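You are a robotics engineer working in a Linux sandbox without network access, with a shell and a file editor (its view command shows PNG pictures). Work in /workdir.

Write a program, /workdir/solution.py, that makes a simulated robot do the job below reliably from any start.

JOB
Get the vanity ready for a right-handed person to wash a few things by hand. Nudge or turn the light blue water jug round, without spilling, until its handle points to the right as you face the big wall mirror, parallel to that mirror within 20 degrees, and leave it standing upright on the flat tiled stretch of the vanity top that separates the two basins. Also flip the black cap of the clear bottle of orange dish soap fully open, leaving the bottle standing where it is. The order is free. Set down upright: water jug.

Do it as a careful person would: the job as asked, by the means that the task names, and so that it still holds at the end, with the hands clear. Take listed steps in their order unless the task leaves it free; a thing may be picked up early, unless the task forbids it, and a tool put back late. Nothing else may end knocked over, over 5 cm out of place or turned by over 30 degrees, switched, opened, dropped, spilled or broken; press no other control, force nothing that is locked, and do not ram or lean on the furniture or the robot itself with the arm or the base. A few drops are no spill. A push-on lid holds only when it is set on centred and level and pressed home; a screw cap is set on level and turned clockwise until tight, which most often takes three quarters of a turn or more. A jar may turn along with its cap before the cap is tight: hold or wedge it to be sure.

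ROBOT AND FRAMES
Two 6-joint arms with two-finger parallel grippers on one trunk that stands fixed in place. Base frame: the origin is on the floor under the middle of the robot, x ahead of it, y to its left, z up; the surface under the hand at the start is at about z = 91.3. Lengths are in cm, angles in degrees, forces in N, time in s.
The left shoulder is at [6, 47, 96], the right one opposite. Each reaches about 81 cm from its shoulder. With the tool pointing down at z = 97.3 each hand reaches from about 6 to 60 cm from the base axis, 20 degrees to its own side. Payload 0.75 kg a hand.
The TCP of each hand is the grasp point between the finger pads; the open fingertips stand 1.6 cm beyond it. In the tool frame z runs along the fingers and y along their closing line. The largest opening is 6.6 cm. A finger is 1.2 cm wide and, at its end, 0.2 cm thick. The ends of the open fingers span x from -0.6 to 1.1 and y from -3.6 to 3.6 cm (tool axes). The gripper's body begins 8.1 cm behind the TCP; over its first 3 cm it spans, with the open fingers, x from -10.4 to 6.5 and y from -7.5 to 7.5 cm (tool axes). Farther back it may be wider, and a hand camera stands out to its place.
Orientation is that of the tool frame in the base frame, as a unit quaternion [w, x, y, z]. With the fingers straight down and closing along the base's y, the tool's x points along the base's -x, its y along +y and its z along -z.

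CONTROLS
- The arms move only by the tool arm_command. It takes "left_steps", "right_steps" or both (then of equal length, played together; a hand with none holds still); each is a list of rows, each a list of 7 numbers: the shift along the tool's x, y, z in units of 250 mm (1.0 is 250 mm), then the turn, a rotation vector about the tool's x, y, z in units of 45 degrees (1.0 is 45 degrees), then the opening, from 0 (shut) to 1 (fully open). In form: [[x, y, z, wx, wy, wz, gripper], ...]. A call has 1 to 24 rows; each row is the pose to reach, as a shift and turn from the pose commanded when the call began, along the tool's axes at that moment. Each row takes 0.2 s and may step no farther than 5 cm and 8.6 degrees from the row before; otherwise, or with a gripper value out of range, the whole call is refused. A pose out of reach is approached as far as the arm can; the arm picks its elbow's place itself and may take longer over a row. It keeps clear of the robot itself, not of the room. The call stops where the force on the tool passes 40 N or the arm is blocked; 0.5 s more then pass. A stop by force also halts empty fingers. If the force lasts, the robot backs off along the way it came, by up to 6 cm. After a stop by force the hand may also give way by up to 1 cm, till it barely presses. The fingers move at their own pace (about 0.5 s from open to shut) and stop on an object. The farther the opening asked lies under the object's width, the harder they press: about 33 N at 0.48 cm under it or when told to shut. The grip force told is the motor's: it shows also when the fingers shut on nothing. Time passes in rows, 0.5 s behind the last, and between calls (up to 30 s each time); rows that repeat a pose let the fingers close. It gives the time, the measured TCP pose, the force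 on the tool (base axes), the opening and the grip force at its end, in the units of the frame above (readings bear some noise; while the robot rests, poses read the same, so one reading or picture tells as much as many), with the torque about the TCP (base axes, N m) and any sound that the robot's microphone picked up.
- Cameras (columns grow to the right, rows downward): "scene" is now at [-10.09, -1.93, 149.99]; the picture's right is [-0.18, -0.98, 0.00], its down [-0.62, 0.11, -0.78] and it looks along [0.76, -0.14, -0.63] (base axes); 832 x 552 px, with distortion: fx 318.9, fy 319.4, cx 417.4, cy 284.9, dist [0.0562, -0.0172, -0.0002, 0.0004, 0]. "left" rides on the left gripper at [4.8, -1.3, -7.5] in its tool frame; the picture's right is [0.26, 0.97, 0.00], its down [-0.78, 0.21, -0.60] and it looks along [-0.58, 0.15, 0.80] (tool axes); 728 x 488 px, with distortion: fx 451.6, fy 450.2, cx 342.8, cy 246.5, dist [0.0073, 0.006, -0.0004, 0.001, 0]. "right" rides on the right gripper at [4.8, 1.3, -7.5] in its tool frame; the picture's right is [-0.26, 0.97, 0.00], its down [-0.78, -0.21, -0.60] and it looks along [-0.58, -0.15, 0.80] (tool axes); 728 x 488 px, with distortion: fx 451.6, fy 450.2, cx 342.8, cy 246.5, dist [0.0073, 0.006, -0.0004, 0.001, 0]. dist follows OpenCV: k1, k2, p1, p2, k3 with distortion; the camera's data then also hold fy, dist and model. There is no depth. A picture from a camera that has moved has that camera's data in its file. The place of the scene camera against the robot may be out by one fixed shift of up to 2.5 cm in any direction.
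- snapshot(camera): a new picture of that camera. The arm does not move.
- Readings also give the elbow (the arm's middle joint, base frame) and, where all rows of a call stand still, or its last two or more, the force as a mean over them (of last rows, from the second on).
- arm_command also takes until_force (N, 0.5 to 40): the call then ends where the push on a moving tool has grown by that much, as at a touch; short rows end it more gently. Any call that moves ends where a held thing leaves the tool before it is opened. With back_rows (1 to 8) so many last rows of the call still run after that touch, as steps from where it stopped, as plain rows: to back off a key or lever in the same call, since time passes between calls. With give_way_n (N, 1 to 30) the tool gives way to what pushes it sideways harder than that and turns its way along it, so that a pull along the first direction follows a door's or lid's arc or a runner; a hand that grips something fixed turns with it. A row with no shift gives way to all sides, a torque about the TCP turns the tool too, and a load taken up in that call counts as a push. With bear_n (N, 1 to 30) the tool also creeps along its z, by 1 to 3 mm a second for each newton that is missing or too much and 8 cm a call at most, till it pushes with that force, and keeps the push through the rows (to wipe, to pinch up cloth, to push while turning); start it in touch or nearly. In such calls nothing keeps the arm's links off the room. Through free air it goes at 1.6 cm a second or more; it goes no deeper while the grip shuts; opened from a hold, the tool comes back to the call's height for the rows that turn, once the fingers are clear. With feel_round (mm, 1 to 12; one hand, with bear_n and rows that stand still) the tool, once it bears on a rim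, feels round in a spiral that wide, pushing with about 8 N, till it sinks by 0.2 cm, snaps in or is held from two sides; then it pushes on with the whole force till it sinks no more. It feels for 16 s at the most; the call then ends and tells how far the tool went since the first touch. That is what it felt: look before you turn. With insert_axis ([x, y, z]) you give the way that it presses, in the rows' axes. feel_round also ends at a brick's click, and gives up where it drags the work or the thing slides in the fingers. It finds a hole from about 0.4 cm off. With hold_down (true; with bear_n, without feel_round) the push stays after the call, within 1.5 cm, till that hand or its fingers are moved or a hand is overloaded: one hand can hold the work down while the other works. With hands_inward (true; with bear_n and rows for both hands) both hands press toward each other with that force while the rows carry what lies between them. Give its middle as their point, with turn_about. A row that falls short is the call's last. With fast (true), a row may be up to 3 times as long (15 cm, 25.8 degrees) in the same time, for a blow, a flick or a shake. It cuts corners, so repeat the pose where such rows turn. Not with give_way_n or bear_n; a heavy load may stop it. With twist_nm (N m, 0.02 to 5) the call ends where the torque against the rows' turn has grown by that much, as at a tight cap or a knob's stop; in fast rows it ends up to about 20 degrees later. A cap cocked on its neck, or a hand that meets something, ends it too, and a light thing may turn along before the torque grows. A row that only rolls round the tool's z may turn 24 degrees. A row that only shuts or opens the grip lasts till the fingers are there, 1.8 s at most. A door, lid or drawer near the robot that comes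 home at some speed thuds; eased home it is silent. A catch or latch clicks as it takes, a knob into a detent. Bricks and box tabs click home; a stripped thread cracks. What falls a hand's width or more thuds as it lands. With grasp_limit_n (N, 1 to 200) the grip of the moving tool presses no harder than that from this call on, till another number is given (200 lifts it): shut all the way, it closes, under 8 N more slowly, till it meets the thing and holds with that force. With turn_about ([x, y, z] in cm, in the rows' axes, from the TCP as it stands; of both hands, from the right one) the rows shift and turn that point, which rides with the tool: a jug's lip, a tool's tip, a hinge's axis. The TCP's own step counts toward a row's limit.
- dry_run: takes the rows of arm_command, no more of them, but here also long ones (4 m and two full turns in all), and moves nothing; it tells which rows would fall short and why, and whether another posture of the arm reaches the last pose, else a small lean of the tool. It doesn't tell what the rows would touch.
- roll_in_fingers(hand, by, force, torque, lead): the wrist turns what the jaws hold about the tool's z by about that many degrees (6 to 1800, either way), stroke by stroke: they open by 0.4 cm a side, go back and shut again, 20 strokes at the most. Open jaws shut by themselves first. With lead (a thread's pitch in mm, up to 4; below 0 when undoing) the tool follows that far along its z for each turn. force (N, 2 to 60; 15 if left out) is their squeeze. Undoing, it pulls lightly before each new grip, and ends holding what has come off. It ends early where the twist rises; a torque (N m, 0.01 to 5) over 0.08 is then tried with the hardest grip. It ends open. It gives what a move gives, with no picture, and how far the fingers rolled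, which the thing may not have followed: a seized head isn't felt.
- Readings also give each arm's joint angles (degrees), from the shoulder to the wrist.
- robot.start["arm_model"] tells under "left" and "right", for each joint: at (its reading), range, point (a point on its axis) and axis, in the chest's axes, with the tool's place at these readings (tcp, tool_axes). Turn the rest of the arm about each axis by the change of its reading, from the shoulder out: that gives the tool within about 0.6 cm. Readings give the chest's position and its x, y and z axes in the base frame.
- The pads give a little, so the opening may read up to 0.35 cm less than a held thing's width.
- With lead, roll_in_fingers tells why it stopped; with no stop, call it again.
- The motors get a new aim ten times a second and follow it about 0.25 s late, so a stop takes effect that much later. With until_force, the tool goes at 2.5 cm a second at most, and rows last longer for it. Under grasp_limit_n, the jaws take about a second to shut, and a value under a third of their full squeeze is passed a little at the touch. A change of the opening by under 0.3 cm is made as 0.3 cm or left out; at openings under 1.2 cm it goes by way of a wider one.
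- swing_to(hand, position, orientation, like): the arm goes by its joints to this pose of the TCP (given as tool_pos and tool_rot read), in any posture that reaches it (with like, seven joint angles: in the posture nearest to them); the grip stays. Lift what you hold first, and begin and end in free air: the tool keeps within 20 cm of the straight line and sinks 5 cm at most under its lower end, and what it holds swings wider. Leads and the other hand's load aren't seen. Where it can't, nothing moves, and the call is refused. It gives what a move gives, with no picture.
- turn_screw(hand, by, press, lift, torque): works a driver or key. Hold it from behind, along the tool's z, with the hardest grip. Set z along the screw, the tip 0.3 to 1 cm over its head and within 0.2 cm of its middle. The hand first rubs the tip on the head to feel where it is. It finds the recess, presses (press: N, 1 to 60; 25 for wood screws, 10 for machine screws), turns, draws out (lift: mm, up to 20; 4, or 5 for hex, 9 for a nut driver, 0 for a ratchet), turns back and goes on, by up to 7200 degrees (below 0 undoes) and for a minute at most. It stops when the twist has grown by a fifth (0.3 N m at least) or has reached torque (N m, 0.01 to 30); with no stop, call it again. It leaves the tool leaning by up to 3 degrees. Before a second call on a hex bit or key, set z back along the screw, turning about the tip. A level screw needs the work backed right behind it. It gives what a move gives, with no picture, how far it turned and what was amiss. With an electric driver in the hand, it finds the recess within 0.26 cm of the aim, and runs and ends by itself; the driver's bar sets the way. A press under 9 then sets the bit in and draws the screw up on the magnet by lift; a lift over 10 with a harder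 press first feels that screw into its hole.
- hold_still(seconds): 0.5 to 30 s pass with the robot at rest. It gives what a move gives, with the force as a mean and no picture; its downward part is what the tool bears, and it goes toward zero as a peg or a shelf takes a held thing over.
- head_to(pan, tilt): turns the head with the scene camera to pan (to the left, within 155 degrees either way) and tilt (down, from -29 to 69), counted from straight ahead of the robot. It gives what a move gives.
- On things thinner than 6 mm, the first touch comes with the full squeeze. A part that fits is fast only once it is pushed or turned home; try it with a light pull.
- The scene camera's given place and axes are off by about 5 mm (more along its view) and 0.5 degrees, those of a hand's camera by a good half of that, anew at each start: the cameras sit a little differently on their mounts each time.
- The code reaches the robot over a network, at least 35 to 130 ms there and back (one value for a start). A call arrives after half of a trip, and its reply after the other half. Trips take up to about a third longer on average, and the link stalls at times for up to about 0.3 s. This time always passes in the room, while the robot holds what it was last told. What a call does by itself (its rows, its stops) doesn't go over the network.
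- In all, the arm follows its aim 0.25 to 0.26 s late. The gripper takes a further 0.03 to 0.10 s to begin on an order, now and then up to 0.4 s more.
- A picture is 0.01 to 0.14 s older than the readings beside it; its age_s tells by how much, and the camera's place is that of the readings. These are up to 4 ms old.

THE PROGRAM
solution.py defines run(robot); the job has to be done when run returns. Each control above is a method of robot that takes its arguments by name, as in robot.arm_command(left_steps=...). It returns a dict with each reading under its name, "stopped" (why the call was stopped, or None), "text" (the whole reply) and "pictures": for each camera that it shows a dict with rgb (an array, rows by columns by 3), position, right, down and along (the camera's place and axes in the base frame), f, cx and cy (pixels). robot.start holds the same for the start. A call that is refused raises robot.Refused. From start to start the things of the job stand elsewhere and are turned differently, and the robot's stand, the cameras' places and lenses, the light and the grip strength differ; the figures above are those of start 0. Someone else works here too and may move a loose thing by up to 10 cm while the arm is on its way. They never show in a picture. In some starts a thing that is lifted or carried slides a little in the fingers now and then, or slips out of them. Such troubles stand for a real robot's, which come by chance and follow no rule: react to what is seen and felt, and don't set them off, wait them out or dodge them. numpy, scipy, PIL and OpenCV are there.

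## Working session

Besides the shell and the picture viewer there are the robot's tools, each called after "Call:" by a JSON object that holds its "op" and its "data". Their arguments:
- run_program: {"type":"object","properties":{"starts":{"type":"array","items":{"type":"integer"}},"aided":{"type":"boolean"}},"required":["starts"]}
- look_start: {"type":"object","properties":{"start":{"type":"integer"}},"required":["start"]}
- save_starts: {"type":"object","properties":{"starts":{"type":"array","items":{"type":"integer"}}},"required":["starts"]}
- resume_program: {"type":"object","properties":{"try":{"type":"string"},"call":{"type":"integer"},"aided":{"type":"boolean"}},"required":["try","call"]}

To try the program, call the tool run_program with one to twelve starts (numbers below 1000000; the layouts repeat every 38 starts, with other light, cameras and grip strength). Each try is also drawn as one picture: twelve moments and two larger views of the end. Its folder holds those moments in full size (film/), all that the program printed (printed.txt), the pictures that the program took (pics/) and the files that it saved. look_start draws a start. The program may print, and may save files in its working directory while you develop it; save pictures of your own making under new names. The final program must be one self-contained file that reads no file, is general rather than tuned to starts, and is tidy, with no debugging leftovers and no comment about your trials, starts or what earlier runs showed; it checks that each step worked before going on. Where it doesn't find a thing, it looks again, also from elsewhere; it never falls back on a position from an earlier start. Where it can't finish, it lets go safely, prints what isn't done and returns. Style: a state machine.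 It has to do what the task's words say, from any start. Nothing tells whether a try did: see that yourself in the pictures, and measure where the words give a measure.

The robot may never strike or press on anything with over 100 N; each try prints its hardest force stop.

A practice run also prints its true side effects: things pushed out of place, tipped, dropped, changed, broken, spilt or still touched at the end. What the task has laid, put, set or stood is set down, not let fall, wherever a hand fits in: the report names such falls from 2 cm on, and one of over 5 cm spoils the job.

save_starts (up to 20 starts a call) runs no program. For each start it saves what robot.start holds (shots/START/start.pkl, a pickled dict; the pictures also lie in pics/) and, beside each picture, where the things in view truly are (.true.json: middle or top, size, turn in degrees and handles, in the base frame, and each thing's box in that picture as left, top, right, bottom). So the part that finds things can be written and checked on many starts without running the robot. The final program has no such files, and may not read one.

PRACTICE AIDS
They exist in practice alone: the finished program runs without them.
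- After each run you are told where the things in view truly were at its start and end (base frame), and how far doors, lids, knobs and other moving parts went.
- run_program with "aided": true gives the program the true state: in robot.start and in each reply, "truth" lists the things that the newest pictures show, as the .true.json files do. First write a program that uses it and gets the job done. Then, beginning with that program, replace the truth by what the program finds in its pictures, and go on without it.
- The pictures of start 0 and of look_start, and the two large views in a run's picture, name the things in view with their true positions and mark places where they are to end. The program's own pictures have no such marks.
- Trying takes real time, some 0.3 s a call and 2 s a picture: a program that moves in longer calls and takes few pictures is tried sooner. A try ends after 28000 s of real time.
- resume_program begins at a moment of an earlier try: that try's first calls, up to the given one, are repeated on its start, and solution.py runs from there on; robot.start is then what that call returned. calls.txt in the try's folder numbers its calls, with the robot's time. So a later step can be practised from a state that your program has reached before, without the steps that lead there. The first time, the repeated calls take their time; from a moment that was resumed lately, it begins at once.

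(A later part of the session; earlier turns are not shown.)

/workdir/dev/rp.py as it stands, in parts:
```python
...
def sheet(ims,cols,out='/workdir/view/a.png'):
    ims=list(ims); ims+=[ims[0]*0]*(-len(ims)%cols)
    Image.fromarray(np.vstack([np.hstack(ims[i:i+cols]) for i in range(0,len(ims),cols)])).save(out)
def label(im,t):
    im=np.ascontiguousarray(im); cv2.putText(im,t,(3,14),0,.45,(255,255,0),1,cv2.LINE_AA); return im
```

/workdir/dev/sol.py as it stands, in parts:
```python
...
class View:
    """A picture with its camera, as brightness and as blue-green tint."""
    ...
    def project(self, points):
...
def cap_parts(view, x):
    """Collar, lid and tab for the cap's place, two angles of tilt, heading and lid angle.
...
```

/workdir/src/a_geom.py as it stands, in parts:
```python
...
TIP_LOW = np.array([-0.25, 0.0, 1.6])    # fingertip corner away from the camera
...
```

Call:
{"op": "run_program", "data": {"starts": [12,37,23,32], "aided": true}}

```text
start 12: the program ran to its end; ended at 203 s after 96 calls; force stops 0; side effects: none; picture: runs/017_start12/film.png
truly, at the start (base frame, cm): water jug middle [45.0, 15.3, 98.3], turned 19.0 degrees; dish soap bottle lid middle [62.7, -26.2, 110.7], turned to -0.0 degrees (shut 0.0, open 150.0); grey cleaning cloth middle [37.9, 38.7, 92.6], its own corners [[27.5, 30.3, 86.7], [52.0, 33.9, 93.3], [51.7, 41.8, 89.5], [26.3, 46.4, 87.4]], 36% lying open; dish soap bottle middle [62.8, -26.2, 100.8], turned -62.0 degrees; measuring tub lid middle [37.4, -88.8, 111.8], turned -60.0 degrees; window side drain stopper middle [53.5, 56.5, 80.1], slid to 0.0 (shut 0.0, open 0.8); doorway side drain stopper middle [53.5, -58.0, 80.1], slid to 0.0 (shut 0.0, open 0.8); measuring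 tub middle [37.4, -88.8, 101.3], turned -60.0 degrees
truly, at the end (base frame, cm): water jug middle [44.1, 12.6, 98.3], turned -84.0 degrees; vanity top top [57.0, -1.0, 91.3], turned 0.0 degrees; dish soap bottle lid middle [62.7, -26.2, 110.7], turned to -0.0 degrees (shut 0.0, open 150.0); grey cleaning cloth middle [37.9, 38.7, 92.6], its own corners [[27.5, 30.3, 86.7], [52.0, 33.9, 93.3], [51.7, 41.8, 89.5], [26.3, 46.4, 87.4]], 36% lying open; measuring tub lid middle [37.4, -88.8, 111.8], turned -60.0 degrees; dish soap bottle middle [62.8, -26.2, 100.8], turned -62.0 degrees; doorway side drain stopper middle [53.5, -58.0, 80.1], slid to 0.0 (shut 0.0, open 0.8); window side drain stopper middle [53.5, 56.5, 80.1], slid to 0.0 (shut 0.0, open 0.8); measuring tub middle [37.4, -88.8, 101.3], turned -60.0 degrees
truly, parts that move: dish soap bottle lid turns from 0 (shut) to 150 (open) degrees: -0 at the start, -0 to -0 on the way, -0 at the end; window side drain stopper slides from 0 (shut) to 8 (open) mm: 0 at the start, 0 to 0 on the way, 0 at the end; doorway side drain stopper slides from 0 (shut) to 8 (open) mm: 0 at the start, 0 to 0 on the way, 0 at the end; window side cold tap turns from 0 (shut) to 80 (open) degrees: 0 at the start, 0 to 0 on the way, 0 at the end; window side top vanity drawer slides from 0 (shut) to 350 (open) mm: 0 at the start, 0 to 0 on the way, 0 at the end; doorway side hot tap turns from 0 (shut) to 80 (open) degrees: 0 at the start, 0 to 0 on the way, 0 at the end
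-26.2, 100.8] y-62.0 t0 L-0.0
   bearing plain 0.00 at 12
   force 35
FIND_BOTTLE: the lid's tab does not show
find_bottle t=105 call 47
   find_bottle [ 63.  -25.5 110.3]
   find_cap [ 63.   -26.8  111.17   0.45   0.06  20.75   0.  ] share 0.95 | J[44.1, 12.6, 98.3] y-84.0 t0 B[62.8, -26.2, 100.8] y-62.0 t0 L-0.0
   find_cap [ 63.29 -27.16 110.42  -0.33  -0.16  20.98   0.  ] share 0.94 | J[44.1, 12.6, 98.3] y-84.0 t0 B[62.8, -26.2, 100.8] y-62.0 t0 L-0.0
   bearing plain 0.00 at -24
   force 36
FIND_BOTTLE: the lid's tab does not show
find_bottle t=124 call 56
   find_bottle [ 63.  -25.5 110.3]
   find_cap [ 62.93 -26.86 110.56   1.18   0.26  20.72   0.  ] share 0.92 | J[44.1, 12.6, 98.3] y-84.0 t0 B[62.8, -26.2, 100.8] y-62.0 t0 L-0.0
   find_cap [ 63.15 -27.26 110.32  -0.71   0.22  20.75   0.  ] share 0.95 | J[44.1, 12.6, 98.3] y-84.0 t0 B[62.8, -26.2, 100.8] y-62.0 t0 L-0.0
   bearing plain 0.00 at 4
   force 34
FIND_BOTTLE: the lid's tab does not show
find_bottle t=144 call 66
   find_bottle [ 63.  -25.5 110.3]
   find_cap [ 62.99 -26.87 110.77   1.2    0.07  20.67   0.  ] share 0.90 | J[44.1, 12.6, 98.3] y-84.0 t0 B[62.8, -26.2, 100.8] y-62.0 t0 L-0.0
   find_cap [ 63.18 -27.25 110.43  -0.61   0.4   20.92   0.  ] share 0.96 | J[44.1, 12.6, 98.3] y-84.0 t0 B[62.8, -26.2, 100.8] y-62.0 t0 L-0.0
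   bearing plain 0.00 at 22
   force 34
FIND_BOTTLE: the lid's tab does not show
find_bottle t=164 call 76
   find_bottle [ 63.  -25.5 110.3]
   find_cap [ 63.05 -26.84 111.2    0.21  -0.15  20.67   0.  ] share 0.98 | J[44.1, 12.6, 98.3] y-84.0 t0 B[62.8, -26.2, 100.8] y-62.0 t0 L-0.0
   find_cap [ 63.27 -27.17 110.56  -0.35  -0.03  20.68   0.  ] share 0.97 | J[44.1, 12.6, 98.3] y-84.0 t0 B[62.8, -26.2, 100.8] y-62.0 t0 L-0.0
   bearing plain 0.00 at -14
   force 36
FIND_BOTTLE: the lid's tab does not show
find_bottle t=183 call 85
   find_bottle [ 63.  -25.5 110.3]
   find_cap [ 62.96 -26.91 110.45   1.02   0.42  20.46   0.  ] share 0.97 | J[44.1, 12.6, 98.3] y-84.0 t0 B[62.8, -26.2, 100.8] y-62.0 t0 L-0.0
   find_cap [ 63.16 -27.28 110.37  -0.74   0.37  20.62   0.  ] share 0.94 | J[44.1, 12.6, 98.3] y-84.0 t0 B[62.8, -26.2, 100.8] y-62.0 t0 L-0.0
   bearing plain 0.00 at 12
   force 34
FIND_BOTTLE: the lid's tab does not show
review t=203 call 95
   find_jug [ 43.81  15.39 106.38  -0.15   0.16] share 0.80 | J[44.1, 12.6, 98.3] y-84.0 t0 B[62.8, -26.2, 100.8] y-62.0 t0 L-0.0
   bearing plain 0.72 at -80
Done: turning the jug
NOT done: opening the cap
end t=203

start 37: the program ran to its end; ended at 298 s after 137 calls; force stops 0; side effects: none; picture: runs/017_start37/film.png
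truly, at the start (base frame, cm): water jug middle [57.8, 24.0, 98.3], turned 76.0 degrees; dish soap bottle lid middle [62.7, -26.2, 110.7], turned to -0.0 degrees (shut 0.0, open 150.0); grey cleaning cloth middle [37.9, 38.7, 92.6], its own corners [[27.5, 30.3, 86.7], [52.0, 33.9, 93.3], [51.7, 41.8, 89.5], [26.3, 46.4, 87.4]], 36% lying open; dish soap bottle middle [62.8, -26.2, 100.8], turned -62.0 degrees; window side drain stopper middle [53.5, 56.5, 80.1], slid to 0.0 (shut 0.0, open 0.8); doorway side drain stopper middle [53.5, -58.0, 80.1], slid to 0.0 (shut 0.0, open 0.8)
truly, at the end (base frame, cm): water jug middle [45.4, 18.1, 98.3], turned -90.0 degrees; vanity top top [57.0, -1.0, 91.3], turned 0.0 degrees; dish soap bottle lid middle [62.7, -26.2, 110.7], turned to -0.0 degrees (shut 0.0, open 150.0); grey cleaning cloth middle [37.9, 38.7, 92.6], its own corners [[27.5, 30.3, 86.7], [52.0, 33.9, 93.3], [51.7, 41.8, 89.5], [26.3, 46.4, 87.4]], 36% lying open; dish soap bottle middle [62.8, -26.2, 100.8], turned -62.0 degrees; window side drain stopper middle [53.5, 56.5, 80.1], slid to 0.0 (shut 0.0, open 0.8); doorway side drain stopper middle [53.5, -58.0, 80.1], slid to 0.0 (shut 0.0, open 0.8)
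truly, parts that move: dish soap bottle lid turns from 0 (shut) to 150 (open) degrees: -0 at the start, -0 to -0 on the way, -0 at the end; window side drain stopper slides from 0 (shut) to 8 (open) mm: 0 at the start, 0 to 0 on the way, 0 at the end; doorway side drain stopper slides from 0 (shut) to 8 (open) mm: 0 at the start, 0 to 0 on the way, 0 at the end; window side cold tap turns from 0 (shut) to 80 (open) degrees: 0 at the start, 0 to 0 on the way, 0 at the end; window side drain lift rod slides from 0 (shut) to 24 (open) mm: -0 at the start, -0 to -0 on the way, -0 at the end; doorway side hot tap turns from 0 (shut) to 80 (open) degrees: 0 at the start, 0 to 0 on the way, 0 at the end; doorway side drain lift rod slides from 0 (shut) to 24 (open) mm: -0 at the start, -0 to -0 on the way, -0 at the end
id is out of reach
find_bottle t=203 call 91
   find_bottle [ 62.  -25.5 110.3]
   find_cap [ 63.13 -26.4  109.54  -0.26  -0.13  21.11   0.  ] share 1.00 | J[45.4, 18.1, 98.3] y-90.0 t0 B[62.8, -26.2, 100.8] y-62.0 t0 L-0.0
   find_cap [ 63.02 -26.02 109.92  -0.64  -0.52  20.52   0.  ] share 0.99 | J[45.4, 18.1, 98.3] y-90.0 t0 B[62.8, -26.2, 100.8] y-62.0 t0 L-0.0
   bearing plain 0.44 at 100
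   force 29
grip_lid t=211 call 96
GRIP_LID: the lid is out of reach
find_bottle t=221 call 99
   find_bottle [ 62.  -25.5 110.3]
   find_cap [ 63.04 -26.26 109.8   -0.19  -0.23  21.05   0.  ] share 0.97 | J[45.4, 18.1, 98.3] y-90.0 t0 B[62.8, -26.2, 100.8] y-62.0 t0 L-0.0
   find_cap [ 63.01 -26.11 110.31  -0.31  -0.97  25.24   0.73] share 0.90 | J[45.4, 18.1, 98.3] y-90.0 t0 B[62.8, -26.2, 100.8] y-62.0 t0 L-0.0
   bearing plain 0.60 at 110
   force 29
grip_lid t=230 call 105
GRIP_LID: the lid is out of reach
find_bottle t=241 call 109
   find_bottle [ 62.  -25.5 110.3]
   find_cap [ 63.08 -26.3  109.65  -0.39  -0.21  21.03   0.  ] share 1.00 | J[45.4, 18.1, 98.3] y-90.0 t0 B[62.8, -26.2, 100.8] y-62.0 t0 L-0.0
   find_cap [ 63.01 -26.08 110.3   -0.19  -0.94  25.05   0.54] share 0.86 | J[45.4, 18.1, 98.3] y-90.0 t0 B[62.8, -26.2, 100.8] y-62.0 t0 L-0.0
   bearing plain 0.65 at 110
   force 31
grip_lid t=249 call 114
GRIP_LID: the lid is out of reach
find_bottle t=260 call 118
   find_bottle [ 62.  -25.5 110.3]
   find_cap [ 63.1  -26.33 109.45  -0.06  -0.01  21.07   0.  ] share 1.00 | J[45.4, 18.1, 98.3] y-90.0 t0 B[62.8, -26.2, 100.8] y-62.0 t0 L-0.0
   find_cap [ 63.06 -26.09 109.95  -0.63  -0.37  23.93  -7.15] share 0.98 | J[45.4, 18.1, 98.3] y-90.0 t0 B[62.8, -26.2, 100.8] y-62.0 t0 L-0.0
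   bearing plain 0.56 at 104
   force 28
grip_lid t=268 call 123
GRIP_LID: the lid is out of reach
find_bottle t=277 call 126
   find_bottle [ 62.  -25.5 110.3]
   find_cap [ 63.02 -26.27 109.87  -0.09  -0.14  21.06   0.  ] share 0.97 | J[45.4, 18.1, 98.3] y-90.0 t0 B[62.8, -26.2, 100.8] y-62.0 t0 L-0.0
   find_cap [ 63.01 -26.07 110.33   0.05  -1.23  25.33   1.36] share 0.90 | J[45.4, 18.1, 98.3] y-90.0 t0 B[62.8, -26.2, 100.8] y-62.0 t0 L-0.0
   bearing plain 0.61 at 110
   force 28
grip_lid t=287 call 132
GRIP_LID: the lid is out of reach
review t=298 call 136
   find_jug [ 44.88  19.99 105.98   0.41  -0.12] share 0.86 | J[45.4, 18.1, 98.3] y-90.0 t0 B[62.8, -26.2, 100.8] y-62.0 t0 L-0.0
   bearing plain 0.72 at -86
Done: turning the jug
NOT done: opening the cap
end t=298

start 23: the program ran to its end; ended at 234 s after 110 calls; force stops 0; side effects: none; picture: runs/017_start23/film.png
truly, at the start (base frame, cm): water jug middle [35.2, 21.4, 98.3], turned -22.0 degrees; dish soap bottle lid middle [57.7, -21.2, 110.7], turned to -0.0 degrees (shut 0.0, open 150.0); grey cleaning cloth middle [32.9, 43.7, 92.6], its own corners [[22.5, 35.3, 86.7], [47.0, 38.9, 93.3], [46.7, 46.8, 89.5], [21.3, 51.4, 87.4]], 36% lying open; measuring tub middle [32.4, -83.8, 101.3], turned -60.0 degrees; doorway side drain stopper middle [48.5, -53.0, 80.1], slid to 0.0 (shut 0.0, open 0.8); dish soap bottle middle [57.8, -21.2, 100.8], turned -62.0 degrees; window side drain stopper middle [48.5, 61.5, 80.1], slid to 0.0 (shut 0.0, open 0.8); window side cold tap middle [68.8, 52.4, 95.9], turned to 0.0 degrees (shut 0.0, open 80.0); doorway side hot tap middle [68.8, -42.1, 95.9], turned to 0.0 degrees (shut 0.0, open 80.0)
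truly, at the end (base frame, cm): water jug middle [34.6, 20.9, 98.3], turned -89.0 degrees; dish soap bottle lid middle [60.1, -21.0, 110.8], turned to 150.0 degrees (shut 0.0, open 150.0); grey cleaning cloth middle [32.9, 43.7, 92.6], its own corners [[22.5, 35.3, 86.7], [47.0, 38.9, 93.3], [46.7, 46.8, 89.5], [21.3, 51.4, 87.4]], 36% lying open; measuring tub middle [32.4, -83.8, 101.3], turned -60.0 degrees; doorway side drain stopper middle [48.5, -53.0, 80.1], slid to 0.0 (shut 0.0, open 0.8); dish soap bottle middle [57.9, -22.1, 100.8], turned -63.0 degrees; window side drain stopper middle [48.5, 61.5, 80.1], slid to 0.0 (shut 0.0, open 0.8); window side cold tap middle [68.8, 52.4, 95.9], turned to 0.0 degrees (shut 0.0, open 80.0); doorway side hot tap middle [68.8, -42.1, 95.9], turned to 0.0 degrees (shut 0.0, open 80.0)
truly, parts that move: dish soap bottle lid turns from 0 (shut) to 150 (open) degrees: -0 at the start, -0 to 150 on the way, 150 at the end; doorway side drain stopper slides from 0 (shut) to 8 (open) mm: 0 at the start, 0 to 0 on the way, 0 at the end; window side drain stopper slides from 0 (shut) to 8 (open) mm: 0 at the start, 0 to 0 on the way, 0 at the end; window side cold tap turns from 0 (shut) to 80 (open) degrees: 0 at the start, 0 to 0 on the way, 0 at the end; doorway side hot tap turns from 0 (shut) to 80 (open) degrees: 0 at the start, 0 to 0 on the way, 0 at the end; doorway side cold tap turns from 0 (shut) to 80 (open) degrees: 0 at the start, 0 to 0 on the way, 0 at the end
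nd_cap [ 57.9  -22.1  111.3    3.31  -0.16  23.59  98.71] share 0.89 | J[34.6, 20.9, 98.3] y-89.0 t0 B[58.0, -21.9, 100.8] y-66.0 t0 L101.9
   place 1 moves, miss [-0.06 -0.08 -0.05] askew 0.6
   grip 0 -> 0.0 at [ 54.08 -24.26 112.87]
   place 0 moves, miss [-0.15  0.11 -0.  ] askew 0.5
check_lid t=124 call 56
   find_cap [ 58.59 -22.89 111.71  -0.01   0.54  27.85  -3.87] share 0.75 | J[34.6, 20.9, 98.3] y-89.0 t0 B[58.0, -22.0, 100.8] y-66.0 t0 L149.3
The lid stands at -4 degrees
grip_lid t=127 call 58
   find_cap [ 58.23 -22.78 111.29   1.64   0.89  29.87  -3.87] share 0.68 | J[34.6, 20.9, 98.3] y-89.0 t0 B[58.0, -22.0, 100.8] y-66.0 t0 L149.3
   place 1 moves, miss [0.16 0.02 0.  ] askew 0.7
   find_cap [ 58.04 -23.2  111.35   2.52  -0.04  30.25  -3.87] share 1.00 | J[34.6, 20.9, 98.3] y-89.0 t0 B[58.0, -22.0, 100.8] y-66.0 t0 L149.3
   place 3 moves, miss [-0.06  0.02  0.02] askew 1.1
   grip 2.35 -> 2.38 at [ 57.88 -23.21 112.68]
   grip 0 -> 0.0 at [ 57.88 -23.15 112.01]
GRIP_LID: the fingers did not close on the lid
find_bottle t=155 call 72
   find_bottle [ 59.  -21.5 110.3]
   find_cap [ 61.59 -19.18 106.99   0.71  -0.2   25.71   0.  ] share 0.83 | J[34.6, 20.9, 98.3] y-89.0 t0 B[57.9, -22.1, 100.8] y-63.0 t0 L150.0
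   find_cap None
FIND_BOTTLE: the cap is not where it was
find_bottle t=176 call 82
   find_bottle [ 59.  -21.5 110.3]
   find_cap [ 61.5  -19.19 107.2    0.82  -0.15  25.56   0.  ] share 0.77 | J[34.6, 20.9, 98.3] y-89.0 t0 B[57.9, -22.1, 100.8] y-63.0 t0 L150.0
   find_cap None
   force 29
FIND_BOTTLE: the cap is not where it was
find_bottle t=195 call 91
   find_bottle [ 59.  -21.5 110.3]
   find_cap [ 61.22 -18.98 107.21   0.64  -0.38  25.72   0.  ] share 0.86 | J[34.6, 20.9, 98.3] y-89.0 t0 B[57.9, -22.1, 100.8] y-63.0 t0 L150.0
   find_cap [ 59.2  -20.22 110.43   0.05  -0.1   25.44   0.  ] share 0.27 | J[34.6, 20.9, 98.3] y-89.0 t0 B[57.9, -22.1, 100.8] y-63.0 t0 L150.0
   force 32
FIND_BOTTLE: the cap is not where it was
find_bottle t=213 call 99
   find_bottle [ 59.  -21.5 110.3]
   find_cap [ 61.52 -19.07 107.01   0.82  -0.14  25.7    0.  ] share 0.76 | J[34.6, 20.9, 98.3] y-89.0 t0 B[57.9, -22.1, 100.8] y-63.0 t0 L150.0
   find_cap None
   force 31
FIND_BOTTLE: the cap is not where it was
review t=234 call 109
   find_jug [ 35.52  23.65 106.42  -0.45  -0.08] share 0.78 | J[34.6, 20.9, 98.3] y-89.0 t0 B[57.9, -22.1, 100.8] y-63.0 t0 L150.0
   bearing plain 0.58 at -86
Done: turning the jug
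NOT done: opening the cap
end t=234

start 32: the program ran to its end; ended at 313 s after 155 calls; force stops 0; side effects: none; picture: runs/017_start32/film.png
truly, at the start (base frame, cm): water jug middle [51.2, 11.0, 98.3], turned 126.0 degrees; dish soap bottle lid middle [57.7, -31.2, 110.7], turned to -0.0 degrees (shut 0.0, open 150.0); grey cleaning cloth middle [32.9, 33.7, 92.6], its own corners [[22.5, 25.3, 86.7], [47.0, 28.9, 93.3], [46.7, 36.8, 89.5], [21.3, 41.4, 87.4]], 36% lying open; dish soap bottle middle [57.8, -31.2, 100.8], turned -62.0 degrees; window side drain stopper middle [48.5, 51.5, 80.1], slid to 0.0 (shut 0.0, open 0.8); doorway side drain stopper middle [48.5, -63.0, 80.1], slid to 0.0 (shut 0.0, open 0.8); window side cold tap middle [68.8, 42.4, 95.9], turned to 0.0 degrees (shut 0.0, open 80.0); doorway side hot tap middle [68.8, -52.1, 95.9], turned to 0.0 degrees (shut 0.0, open 80.0); orange cleaning cloth middle [42.7, -10.1, 94.5], its own corners [[39.4, -23.4, 91.6], [54.2, -11.1, 91.6], [48.4, -1.1, 91.6], [29.4, -5.0, 91.6]], 57% lying open
truly, at the end (base frame, cm): water jug middle [42.6, 11.1, 98.3], turned -93.0 degrees; vanity top top [52.0, -6.0, 91.3], turned 0.0 degrees; dish soap bottle lid middle [57.2, -31.3, 110.7], turned to -0.0 degrees (shut 0.0, open 150.0); grey cleaning cloth middle [32.9, 33.7, 92.6], its own corners [[22.5, 25.3, 86.7], [47.0, 28.9, 93.3], [46.7, 36.8, 89.5], [21.3, 41.4, 87.4]], 36% lying open; dish soap bottle middle [57.3, -31.3, 100.8], turned -62.0 degrees; window side drain stopper middle [48.5, 51.5, 80.1], slid to 0.0 (shut 0.0, open 0.8); doorway side drain stopper middle [48.5, -63.0, 80.1], slid to 0.0 (shut 0.0, open 0.8); doorway side hot tap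 middle [68.8, -52.1, 95.9], turned to 0.0 degrees (shut 0.0, open 80.0); orange cleaning cloth middle [42.7, -10.1, 94.5], its own corners [[39.4, -23.4, 91.6], [54.2, -11.1, 91.6], [48.4, -1.1, 91.6], [29.4, -5.0, 91.6]], 57% lying open; window side cold tap middle [68.8, 42.4, 95.9], turned to 0.0 degrees (shut 0.0, open 80.0)
truly, parts that move: dish soap bottle lid turns from 0 (shut) to 150 (open) degrees: -0 at the start, -0 to 0.3 on the way, -0 at the end; window side drain stopper slides from 0 (shut) to 8 (open) mm: 0 at the start, 0 to 0 on the way, 0 at the end; doorway side drain stopper slides from 0 (shut) to 8 (open) mm: 0 at the start, 0 to 0 on the way, 0 at the end; window side cold tap turns from 0 (shut) to 80 (open) degrees: 0 at the start, 0 to 0 on the way, 0 at the end; doorway side hot tap turns from 0 (shut) to 80 (open) degrees: 0 at the start, 0 to 0 on the way, 0 at the end; doorway side drain lift rod slides from 0 (shut) to 24 (open) mm: -0 at the start, -0 to -0 on the way, -0 at the end; doorway side cold tap turns from 0 (shut) to 80 (open) degrees: 0 at the start, 0 to 0 on the way, 0 at the end
lever_lid t=210 call 102
check_lid t=219 call 106
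   find_cap [ 56.95 -30.39 109.35  -1.04   2.75  25.36   4.64] share 0.78 | J[42.6, 11.1, 98.3] y-93.0 t0 B[57.5, -31.2, 100.8] y-63.0 t0 L-0.0
The lid stands at 5 degrees
grip_lid t=223 call 108
   find_cap [ 57.28 -30.49 109.75   1.55   1.68  24.    -0.69] share 0.96 | J[42.6, 11.1, 98.3] y-93.0 t0 B[57.5, -31.2, 100.8] y-63.0 t0 L-0.0
   place 1 moves, miss [0.06 0.04 0.02] askew 0.9
   find_cap [ 57.13 -30.5  110.06   0.87   0.96  24.69  -0.69] share 0.94 | J[42.6, 11.1, 98.3] y-93.0 t0 B[57.5, -31.2, 100.8] y-63.0 t0 L-0.0
   place 6 moves, miss [-0.04 -0.03  0.23] askew 1.3
   grip 2.35 -> 2.38 at [ 57.01 -30.26 111.75]
   grip 0 -> 2.29 at [ 57.12 -30.29 110.71]
lever_lid t=244 call 121
check_lid t=253 call 125
   find_cap [ 56.76 -30.4  109.35  -0.9    2.71  25.73   4.38] share 0.73 | J[42.6, 11.1, 98.3] y-93.0 t0 B[57.3, -31.1, 100.8] y-62.0 t0 L-0.0
The lid stands at 4 degrees
   force 27
grip_lid t=256 call 127
   find_cap [ 57.02 -30.42 109.84   1.79   1.74  24.    -0.78] share 0.98 | J[42.6, 11.1, 98.3] y-93.0 t0 B[57.3, -31.1, 100.8] y-62.0 t0 L-0.0
   place 1 moves, miss [-0.06  0.14 -0.  ] askew 0.9
   find_cap [ 56.91 -30.48 110.01   1.07   1.12  24.45  -0.78] share 0.87 | J[42.6, 11.1, 98.3] y-93.0 t0 B[57.3, -31.1, 100.8] y-62.0 t0 L-0.0
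   place 1 moves, miss [ 0.04 -0.03  0.08] askew 1.1
   grip 2.35 -> 2.34 at [ 57.04 -30.74 111.23]
   grip 0 -> 1.94 at [ 56.98 -30.55 110.8 ]
lever_lid t=273 call 135
check_lid t=282 call 139
   find_cap [ 56.69 -30.44 109.32  -1.05   2.98  25.63   3.8 ] share 0.77 | J[42.6, 11.1, 98.3] y-93.0 t0 B[57.3, -31.2, 100.8] y-63.0 t0 L-0.0
The lid stands at 4 degrees
   force 26
grip_lid t=285 call 141
   find_cap [ 57.   -30.49 109.76   1.72   1.65  23.99  -1.07] share 0.96 | J[42.6, 11.1, 98.3] y-93.0 t0 B[57.3, -31.2, 100.8] y-63.0 t0 L-0.0
   place 1 moves, miss [-0.05 -0.05 -0.07] askew 0.5
   find_cap [ 56.84 -30.57 110.04   0.67   0.95  24.12  -1.07] share 0.96 | J[42.6, 11.1, 98.3] y-93.0 t0 B[57.3, -31.2, 100.8] y-63.0 t0 L-0.0
   place 2 moves, miss [0.03 0.03 0.08] askew 0.7
   grip 2.35 -> 2.3 at [ 56.87 -30.56 111.48]
   grip 0 -> 1.94 at [ 56.85 -30.68 110.8 ]
lever_lid t=302 call 150
LEVER_LID: too many tries
review t=312 call 154
   find_jug [ 43.51  15.37 105.77  -0.09  -0.18] share 0.79 | J[42.6, 11.1, 98.3] y-93.0 t0 B[57.3, -31.3, 100.8] y-62.0 t0 L-0.0
   bearing plain 0.58 at -90
Done: turning the jug
NOT done: opening the cap
end t=312
```

```bash
cd /workdir; sed -n '/^find_bottle/,$p' runs/017_start32/printed.txt | sed 's/| J\[[^]]*\] y[-0-9.]* t[0-9]*/|/' | head -48; echo; sed -n '/^find_bottle/,$p' runs/017_start23/printed.txt | sed 's/| J\[[^]]*\] y[-0-9.]* t[0-9]*/|/' | head -20; grep -h -A6 '^grip_jug' runs/017*/printed.txt | grep -v find_jug | grep -v '^--' | head -40
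cat > dev/crops.py <<'E'
from rp import *
# crops.py run_dir... : all cap views with their fit
ims=[]
for d in sys.argv[1].split(','):
    L=pickle.load(open(glob.glob(f'/workdir/runs/{d}*/log.pkl')[0],'rb')); T={}; k=0
    for st,n,rep in L:
        if n=='find_cap':
            k+=1
            if len(sys.argv)>2 and not eval(sys.argv[2]): continue
            v=View(pic); v.position,v.axes=rep[0],rep[1]; im=(255*(pic['rgb']/255.)**.6).astype('uint8'); c=rep[3][0]
            if rep[2]:
                x=rep[2][-1][0]; c=x[:3]
                for part in cap_parts(v,x): cv2.polylines(im,[cv2.convexHull((v.project(part)*16).astype('int32'))],True,(255,0,0),1,cv2.LINE_AA,4)
            c=np.clip(v.project(c).astype(int),0,[728,488]); ims.append(label(np.pad(im,((200,200),(200,200),(0,0)))[c[1]+50:c[1]+350,c[0]+50:c[0]+350],f'{d} {k} {st} {T.get("dish soap bottle lid",{}).get("now")}'))
        elif isinstance(rep,dict):
            for t in rep.get('truth') or []: T[t['name']]=t
            if n=='snapshot': (cam,pic),=rep['pictures'].items()
sheet(ims,6)
E
cd dev; python3 crops.py 017_start12,017_start37,017_start23,017_start32 "k<=(2 if d[-2:] in ('12','37') else 7)"
```

```text
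find_bottle t=68 call 28
   find_bottle [ 57.5 -28.  110.3]
   find_cap [ 57.24 -30.86 109.61   0.6    0.04  20.25   0.  ] share 1.00 | B[57.8, -31.2, 100.8] y-62.0 t0 L-0.0
   find_cap [ 57.45 -30.89 109.9   -0.26  -0.5   22.51   0.75] share 0.94 | B[57.8, -31.2, 100.8] y-62.0 t0 L-0.0
   bearing plain 0.35 at 24
grip_lid t=77 call 33
   find_cap [ 57.49 -30.61 109.84   1.28   1.29  24.1   -1.37] share 0.96 | B[57.8, -31.2, 100.8] y-62.0 t0 L-0.0
   place 1 moves, miss [0.12 0.   0.15] askew 0.7
   find_cap [ 57.48 -30.45 109.89   2.12   2.59  24.14  -1.37] share 0.78 | B[57.8, -31.2, 100.8] y-62.0 t0 L-0.0
   place 1 moves, miss [ 0.05  0.02 -0.01] askew 0.9
   grip 2.35 -> 2.32 at [ 57.52 -30.48 111.06]
   grip 0 -> 1.85 at [ 57.57 -30.46 110.77]
lever_lid t=91 call 41
check_lid t=100 call 45
   find_cap [ 57.2  -30.47 109.35  -0.98   3.02  25.66   3.84] share 0.76 | B[57.7, -31.2, 100.8] y-63.0 t0 L-0.0
The lid stands at 4 degrees
   force 26
grip_lid t=103 call 47
   find_cap [ 57.46 -30.49 109.83   1.55   1.63  24.04  -1.57] share 0.94 | B[57.7, -31.2, 100.8] y-63.0 t0 L-0.0
   place 1 moves, miss [-0.05 -0.04  0.  ] askew 0.5
   find_cap [ 57.32 -30.51 110.02   0.9    0.78  24.35  -1.57] share 0.91 | B[57.7, -31.2, 100.8] y-63.0 t0 L-0.0
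   place 2 moves, miss [ 0.04 -0.06 -0.02] askew 0.5
   grip 2.35 -> 2.3 at [ 57.32 -30.42 111.45]
   grip 0 -> 1.93 at [ 57.39 -30.49 110.87]
lever_lid t=120 call 56
check_lid t=130 call 60
   find_cap [ 57.06 -30.5  109.29  -0.92   2.93  25.76   3.51] share 0.78 | B[57.6, -31.2, 100.8] y-63.0 t0 L-0.0
The lid stands at 4 degrees
   force 25
grip_lid t=133 call 62
   find_cap [ 57.39 -30.57 109.63   1.61   1.41  23.88  -0.38] share 0.98 | B[57.6, -31.2, 100.8] y-63.0 t0 L-0.0
   place 1 moves, miss [ 0.08 -0.07  0.08] askew 0.8
   find_cap [ 57.22 -30.53 110.09   0.86   1.2   24.6    1.36] share 0.91 | B[57.6, -31.2, 100.8] y-63.0 t0 L-0.0
   place 1 moves, miss [-0.12 -0.04  0.08] askew 0.6
   grip 2.35 -> 2.39 at [ 57.06 -30.48 111.53]
   grip 0 -> 1.96 at [ 57.14 -30.62 110.77]
lever_lid t=149 call 70
check_lid t=158 call 74
   find_cap [ 57.2  -30.49 109.31  -0.64   2.86  25.22   4.02] share 0.80 | B[57.8, -31.1, 100.8] y-59.0 t0 L-0.0
The lid stands at 4 degrees
   force 26
grip_lid t=161 call 76
   find_cap [ 57.53 -30.52 109.82   1.8    1.63  24.12  -0.93] share 0.98 | B[57.8, -31.1, 100.8] y-59.0 t0 L-0.0
   place 1 moves, miss [ 0.08 -0.07  0.11] askew 1.0
   find_cap [ 57.4  -30.51 110.01   1.25   0.48  24.13  -0.93] share 0.87 | B[57.8, -31.1, 100.8] y-59.0 t0 L-0.0
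   place 5 moves, miss [-0.   -0.05 -0.06] askew 1.1
   grip 2.35 -> 2.36 at [ 57.34 -30.51 111.53]
   grip 0 -> 1.94 at [ 57.33 -30.5  110.76]

find_bottle t=43 call 18
   find_bottle [ 59.  -20.5 110.3]
   find_cap [ 57.87 -21.56 111.91   2.23  -0.3   28.    -2.42] share 0.97 | B[57.8, -21.2, 100.8] y-62.0 t0 L-0.0
   find_cap [ 57.65 -21.2  111.11   0.76  -1.26  28.38   1.05] share 0.88 | B[57.8, -21.2, 100.8] y-62.0 t0 L-0.0
   bearing plain 0.40 at 30
   force 29
grip_lid t=51 call 23
   find_cap [ 57.8  -22.17 111.63   1.86  -0.    30.29   0.91] share 0.90 | B[57.8, -21.2, 100.8] y-62.0 t0 L-0.0
   place 1 moves, miss [0.07 0.01 0.18] askew 0.3
   find_cap [ 57.85 -22.33 111.51   2.23   0.41  29.9    0.91] share 0.87 | B[57.8, -21.2, 100.8] y-62.0 t0 L-0.0
   place 3 moves, miss [ 0.   -0.12 -0.06] askew 0.8
   grip 2.35 -> 2.32 at [ 57.91 -22.43 113.06]
   grip 0 -> 1.92 at [ 58.01 -22.53 112.11]
lever_lid t=67 call 33
check_lid t=76 call 37
   find_cap [ 58.63 -23.15 112.07   1.64  -0.83  28.25  27.38] share 0.89 | B[58.0, -22.0, 100.8] y-66.0 t0 L29.8
The lid stands at 27 degrees
push_lid t=79 call 39
   find_cap [ 57.85 -22.09 111.21   1.27   0.48  28.5   31.35] share 0.97 | B[58.0, -22.0, 100.8] y-66.0 t0 L29.8
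   place 1 moves, miss [-0.14  0.2   0.01] askew 0.6
grip_jug t=8 call 5
   stroke turn -106 slide [0.24 1.07] lean 0 hold 130 side -90
   grip 0 -> 0.28 at [ 38.09  17.25 103.48]
turn_jug t=23 call 10
inspect_jug t=41 call 16
grip_jug t=8 call 5
   stroke turn -66 slide [1.13 0.91] lean 0 hold 90 side -90
   grip 0 -> 0.32 at [ 35.33  26.21 104.31]
turn_jug t=20 call 10
inspect_jug t=37 call 15
grip_jug t=6 call 4
   stroke turn 69 slide [-10.24   4.26] lean -24 hold -50 side 90
   grip 0 -> 0.4 at [ 53.31  14.08 104.45]
   force 25
turn_jug t=23 call 9
   force 30
grip_jug t=40 call 16
   stroke turn 66 slide [ 0.15 -0.05] lean 0 hold -90 side 90
   grip 0 -> 0.27 at [ 40.33  18.16 104.39]
turn_jug t=48 call 20
inspect_jug t=61 call 24
grip_jug t=8 call 5
   stroke turn -84 slide [-8.95 -3.73] lean 0 hold 90 side 90
   grip 0 -> 0.27 at [ 51.5   22.43 103.78]
   force 28
turn_jug t=17 call 9
inspect_jug t=32 call 14
grip_jug t=32 call 16
   stroke turn -92 slide [-0.04  0.08] lean 0 hold -130 side 90
   grip 0 -> 0.32 at [ 46.47  14.33 104.54]
turn_jug t=44 call 21
inspect_jug t=63 call 27
grip_jug t=63 call 29
   stroke turn -10 slide [-0.27  0.44] lean 0 hold -90 side 90
   grip 0 -> 0.27 at [ 43.5   17.55 104.05]
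turn_jug t=76 call 34
inspect_jug t=86 call 38
grip_jug t=86 call 40
   stroke turn -14 slide [-0.15  0.  ] lean 0 hold -90 side 90
   grip 0 -> 0.27 at [ 41.79  17.97 104.51]
```

View /workdir/view/a.png

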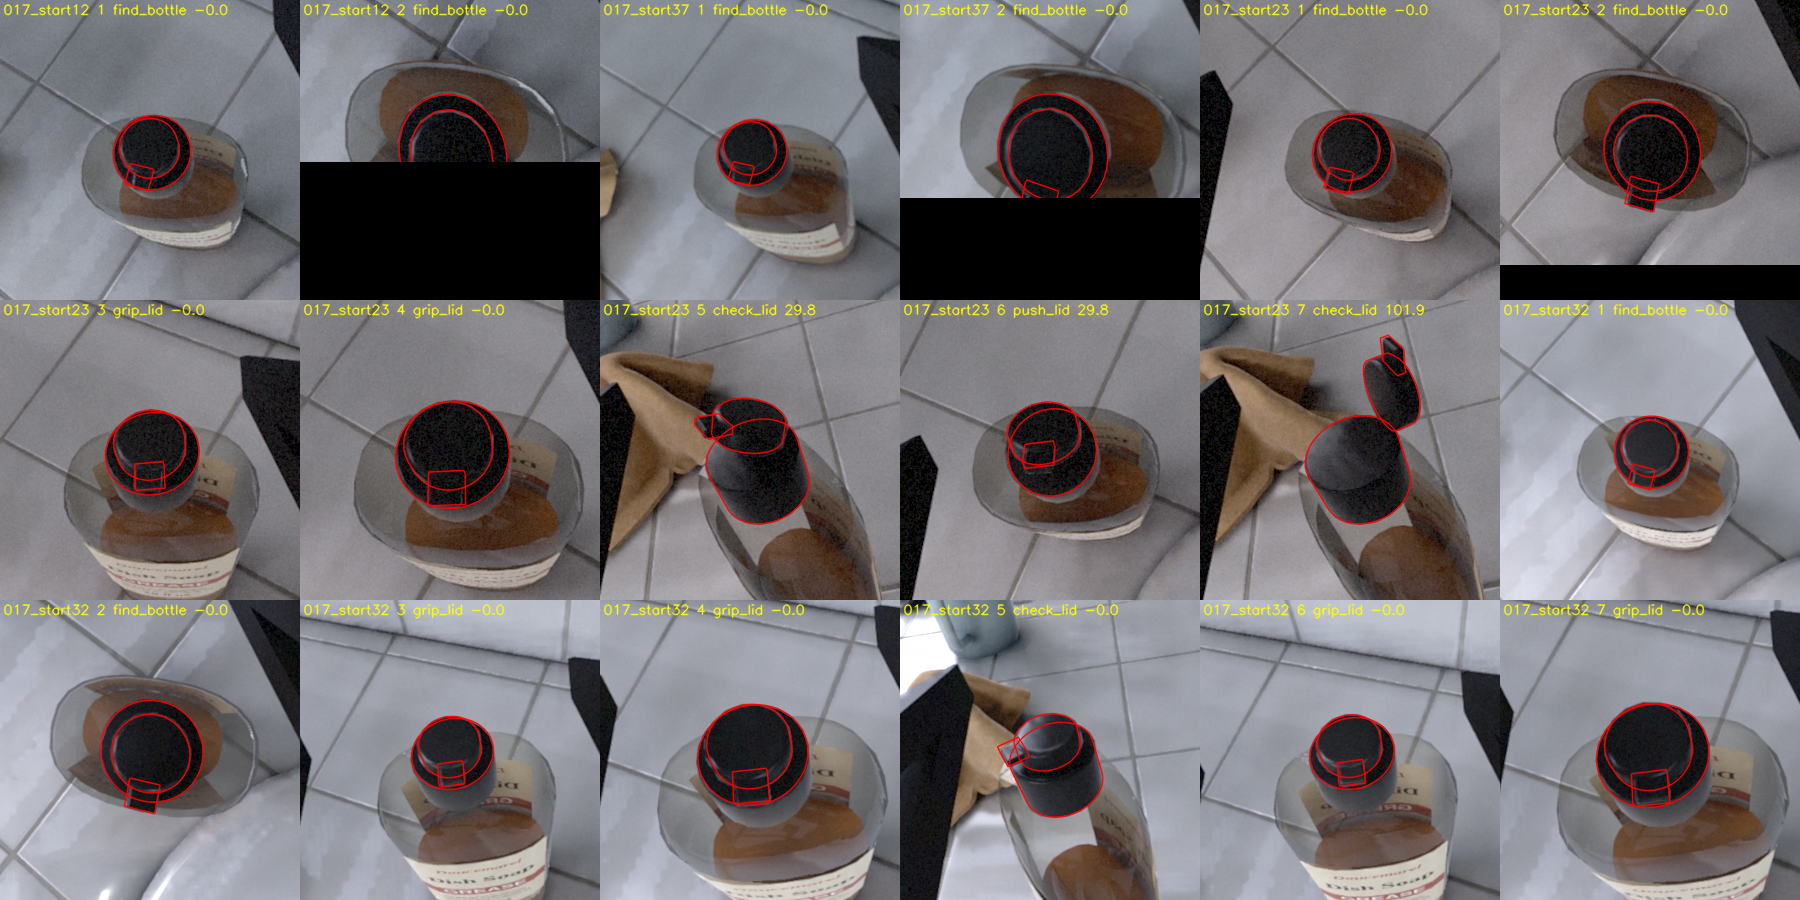

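```bash
cd /workdir/dev; cat > rd.py <<'E'
from rp import *
d,a,b=sys.argv[1],int(sys.argv[2]),int(sys.argv[3]); side=sys.argv[4] if len(sys.argv)>4 else 'right'
L=[l for l in pickle.load(open(glob.glob(f'/workdir/runs/{d}*/log.pkl')[0],'rb')) if isinstance(l[2],dict)]
from scipy.spatial.transform import Rotation as Ro
for i,(st,n,r) in enumerate(L,1):
    if a<=i<=b and n!='snapshot':
        q=r[side+'_tool_rot']; F=Ro.from_quat([*q[1:],q[0]]).as_matrix(); P=np.array(r[side+'_tool_pos'])
        T={t['name']:t for t in r.get('truth') or []}; B=T.get('dish soap bottle' if side=='right' else 'water jug',{})
        print(i,st,P,'low',P+F@TIP_LOW,'lean %.1f'%np.degrees(np.arccos(-F[2,2])),'w',r[side+'_grip_width'],r[side+'_grasp_force'],'F',r[side+'_wrist_force'],r[side+'_torque'],B.get('centre'),B.get('yaw'),B.get('tilt'),T.get('dish soap bottle lid',{}).get('now'))
E
python3 rd.py 017_start32 38 45; echo; python3 rd.py 017_start32 53 59; echo; python3 rd.py 017_start23 30 37;echo; python3 rd.py 017_start23 41 47; echo; python3 rd.py 016 50 56; python3 crops.py 016,017_start23,017_start32 "st=='check_lid'"
```

```text
38 grip_lid [ 57.48 -30.42 111.2 ] low [ 58.66 -29.8  110.28] lean 64.4 w 6.61 0.1 F [1.7, -1.3, 6.8] [-0.11, 0.26, 0.31] [57.8, -31.2, 100.8] -62.0 0 -0.0
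39 grip_lid [ 57.5  -30.44 111.02] low [ 58.68 -29.82 110.1 ] lean 64.3 w 2.32 0.1 F [-1.5, -0.1, 1.2] [0.07, -0.26, -0.26] [57.8, -31.2, 100.8] -62.0 0 -0.0
40 grip_lid [ 57.56 -30.31 110.79] low [ 58.77 -29.69 109.92] lean 66.2 w 2.32 0.1 F [9.5, 0.4, 14.3] [0.16, 0.41, 0.39] [57.9, -31.2, 100.8] -62.0 0 -0.0
41 grip_lid [ 57.56 -30.4  110.81] low [ 58.77 -29.77 109.94] lean 66.4 w 1.85 30.5 F [6.6, 1.7, 13.9] [0.14, 0.11, 0.14] [57.8, -31.2, 100.8] -62.0 0 -0.0
42 lever_lid [ 58.31 -30.56 111.27] low [ 58.88 -30.25 109.79] lean 32.6 w 1.58 30.7 F [-11.9, -5.7, -0.3] [0.33, -0.6, -0.03] [57.7, -31.2, 100.8] -63.0 0 0.2
43 lever_lid [ 58.56 -30.36 111.29] low [ 59.13 -30.05 109.81] lean 32.5 w 1.57 31.2 F [-16.9, -6.6, -5.7] [0.18, -0.4, -0.02] [57.8, -31.1, 100.8] -63.0 1 0.0
44 lever_lid [ 58.58 -30.12 110.88] low [ 59.14 -29.81 109.39] lean 32.1 w 6.59 0.1 F [-0.3, -1.1, 3.8] [0.09, 0.0, 0.06] [57.7, -31.2, 100.8] -63.0 0 -0.0
45 lever_lid [ 55.78 -31.14 114.39] low [ 56.33 -30.82 112.9 ] lean 32.0 w 6.59 0.0 F [20.2, 6.4, 8.5] [0.02, -0.37, -0.08] [57.7, -31.2, 100.8] -63.0 0 -0.0

53 grip_lid [ 57.3  -30.53 111.32] low [ 58.48 -29.92 110.39] lean 64.0 w 6.59 0.1 F [-14.4, -2.9, -4.7] [0.12, -0.31, -0.24] [57.7, -31.2, 100.8] -63.0 0 -0.0
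54 grip_lid [ 57.27 -30.36 111.42] low [ 58.45 -29.73 110.5 ] lean 64.4 w 2.3 0.2 F [-11.5, -0.9, -1.9] [-0.07, -0.26, -0.21] [57.7, -31.2, 100.8] -63.0 0 -0.0
55 grip_lid [ 57.41 -30.47 110.8 ] low [ 58.62 -29.84 109.92] lean 65.9 w 2.3 0.0 F [9.4, -0.9, 13.4] [0.12, 0.37, 0.37] [57.8, -31.2, 100.8] -63.0 1 -0.0
56 grip_lid [ 57.39 -30.5  110.83] low [ 58.6  -29.87 109.95] lean 65.9 w 1.93 30.5 F [2.3, -0.5, 8.4] [0.3, -0.04, -0.04] [57.8, -31.2, 100.8] -62.0 0 -0.0
57 lever_lid [ 58.1  -30.49 111.37] low [ 58.67 -30.15 109.89] lean 32.9 w 1.6 31.1 F [-11.9, -6.7, -0.1] [0.19, -0.72, -0.02] [57.6, -31.1, 100.8] -63.0 1 0.2
58 lever_lid [ 58.32 -30.34 111.39] low [ 58.89 -30.   109.91] lean 32.9 w 1.6 31.3 F [-15.4, -6.2, -4.5] [-0.03, -0.38, -0.03] [57.7, -31.1, 100.9] -63.0 1 0.0
59 lever_lid [ 58.32 -29.96 110.68] low [ 58.86 -29.61 109.19] lean 32.0 w 6.59 0.1 F [-2.3, -1.1, 2.0] [-0.13, 0.06, -0.03] [57.6, -31.2, 100.8] -63.0 0 -0.0

30 grip_lid [ 57.82 -22.44 112.68] low [ 58.87 -21.64 111.74] lean 63.4 w 6.6 0.0 F [2.1, -0.7, -5.7] [-0.04, 0.28, 0.25] [57.8, -21.2, 100.8] -62.0 0 -0.0
31 grip_lid [ 57.89 -22.4  113.07] low [ 58.94 -21.6  112.14] lean 63.8 w 2.32 0.1 F [-0.3, 0.1, -8.3] [0.15, -0.26, -0.2] [57.8, -21.2, 100.8] -62.0 0 -0.0
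32 grip_lid [ 57.99 -22.46 112.08] low [ 59.07 -21.65 111.18] lean 65.0 w 2.32 0.1 F [8.3, 2.1, 12.5] [-0.03, 0.27, 0.24] [57.9, -21.2, 100.8] -62.0 0 -0.0
33 grip_lid [ 57.98 -22.5  112.13] low [ 59.05 -21.69 111.23] lean 64.9 w 1.92 32.9 F [1.9, 0.7, 7.4] [0.36, -0.06, -0.04] [57.8, -21.2, 100.8] -62.0 0 0.2
34 lever_lid [ 57.97 -21.38 112.48] low [ 58.41 -20.91 111.  ] lean 32.4 w 1.88 32.7 F [-19.5, -6.4, -3.9] [0.6, -0.27, -0.03] [57.8, -21.4, 100.8] -66.0 1 31.5
35 lever_lid [ 58.39 -21.67 112.46] low [ 58.84 -21.21 110.97] lean 32.1 w 1.88 32.9 F [11.6, 5.9, 13.2] [-0.01, 0.41, -0.01] [58.1, -21.9, 100.8] -66.0 0 30.4
36 lever_lid [ 58.53 -21.83 112.11] low [ 58.98 -21.38 110.62] lean 31.9 w 6.58 0.1 F [9.9, 3.8, 7.9] [-0.29, 0.35, 0.0] [58.0, -22.0, 100.8] -66.0 0 29.8
37 lever_lid [ 55.96 -23.16 115.27] low [ 56.4  -22.71 113.78] lean 31.6 w 6.58 0.1 F [16.6, 6.8, 6.0] [0.06, -0.37, -0.11] [58.0, -22.0, 100.8] -66.0 0 29.8

42 push_lid [ 54.01 -24.16 112.77] low [ 54.85 -23.58 111.51] lean 47.8 w 6.58 0.1 F [17.8, 6.1, 5.2] [-0.25, 0.38, 0.02] [58.0, -22.0, 100.8] -66.0 0 29.8
43 push_lid [ 53.96 -24.12 112.78] low [ 54.8  -23.54 111.52] lean 47.8 w 0.0 26.3 F [12.3, 5.6, 1.9] [0.01, -0.03, 0.0] [58.0, -22.0, 100.8] -66.0 0 29.8
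44 push_lid [ 54.17 -24.35 112.86] low [ 55.01 -23.77 111.6 ] lean 47.9 w 0.0 25.9 F [-14.4, -5.6, -7.5] [0.12, -0.15, -0.06] [58.0, -22.0, 100.8] -66.0 0 29.8
45 push_lid [ 59.81 -21.26 113.08] low [ 60.66 -20.69 111.82] lean 47.8 w 0.0 26.4 F [0.7, -1.1, 5.3] [-0.01, 0.26, 0.08] [59.8, -21.3, 101.0] -66.0 11 51.6
46 push_lid [ 57.24 -22.77 116.34] low [ 58.08 -22.21 115.07] lean 47.4 w 0.0 26.0 F [19.6, 7.9, 8.0] [0.15, -0.35, -0.04] [58.0, -22.0, 100.8] -66.0 0 101.9
47 push_lid [ 57.21 -22.83 116.32] low [ 58.05 -22.27 115.05] lean 47.4 w 6.58 0.0 F [14.9, 7.8, 6.1] [0.03, -0.24, -0.13] [58.0, -21.9, 100.8] -66.0 0 101.9

50 grip_lid [ 57.73 -26.64 112.14] low [ 58.83 -25.92 111.19] lean 63.0 w 6.61 0.1 F [-14.9, -2.7, -5.4] [-0.02, -0.3, -0.23] [57.8, -26.2, 100.8] -62.0 0 -0.0
51 grip_lid [ 57.73 -26.58 112.24] low [ 58.82 -25.86 111.29] lean 62.9 w 2.3 0.0 F [-15.3, -3.3, -5.3] [0.1, -0.26, -0.21] [57.8, -26.2, 100.8] -62.0 0 -0.0
52 grip_lid [ 57.9  -26.57 111.78] low [ 59.02 -25.84 110.87] lean 64.6 w 2.3 0.0 F [10.7, 2.4, 17.2] [-0.19, 0.21, 0.25] [57.9, -26.2, 100.8] -62.0 1 -0.0
53 grip_lid [ 57.91 -26.75 111.81] low [ 59.03 -26.02 110.9 ] lean 64.5 w 1.82 33.0 F [2.2, 0.1, 11.0] [0.3, -0.06, -0.19] [57.8, -26.2, 100.8] -62.0 0 -0.0
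54 lever_lid [ 58.07 -25.96 112.03] low [ 58.55 -25.59 110.53] lean 30.7 w 1.82 33.2 F [-18.7, -4.7, -3.9] [0.45, -0.27, 0.01] [57.7, -26.4, 100.8] -64.0 1 30.6
55 lever_lid [ 58.28 -25.88 112.05] low [ 58.75 -25.52 110.55] lean 30.5 w 1.82 32.8 F [-1.8, 0.9, 7.1] [0.09, 0.43, 0.06] [57.8, -26.3, 100.8] -64.0 0 30.1
56 lever_lid [ 58.22 -25.92 112.09] low [ 58.69 -25.56 110.58] lean 30.4 w 6.61 0.2 F [-16.5, -5.7, -11.9] [0.18, -0.29, -0.06] [57.8, -26.3, 100.8] -64.0 0 29.5
```

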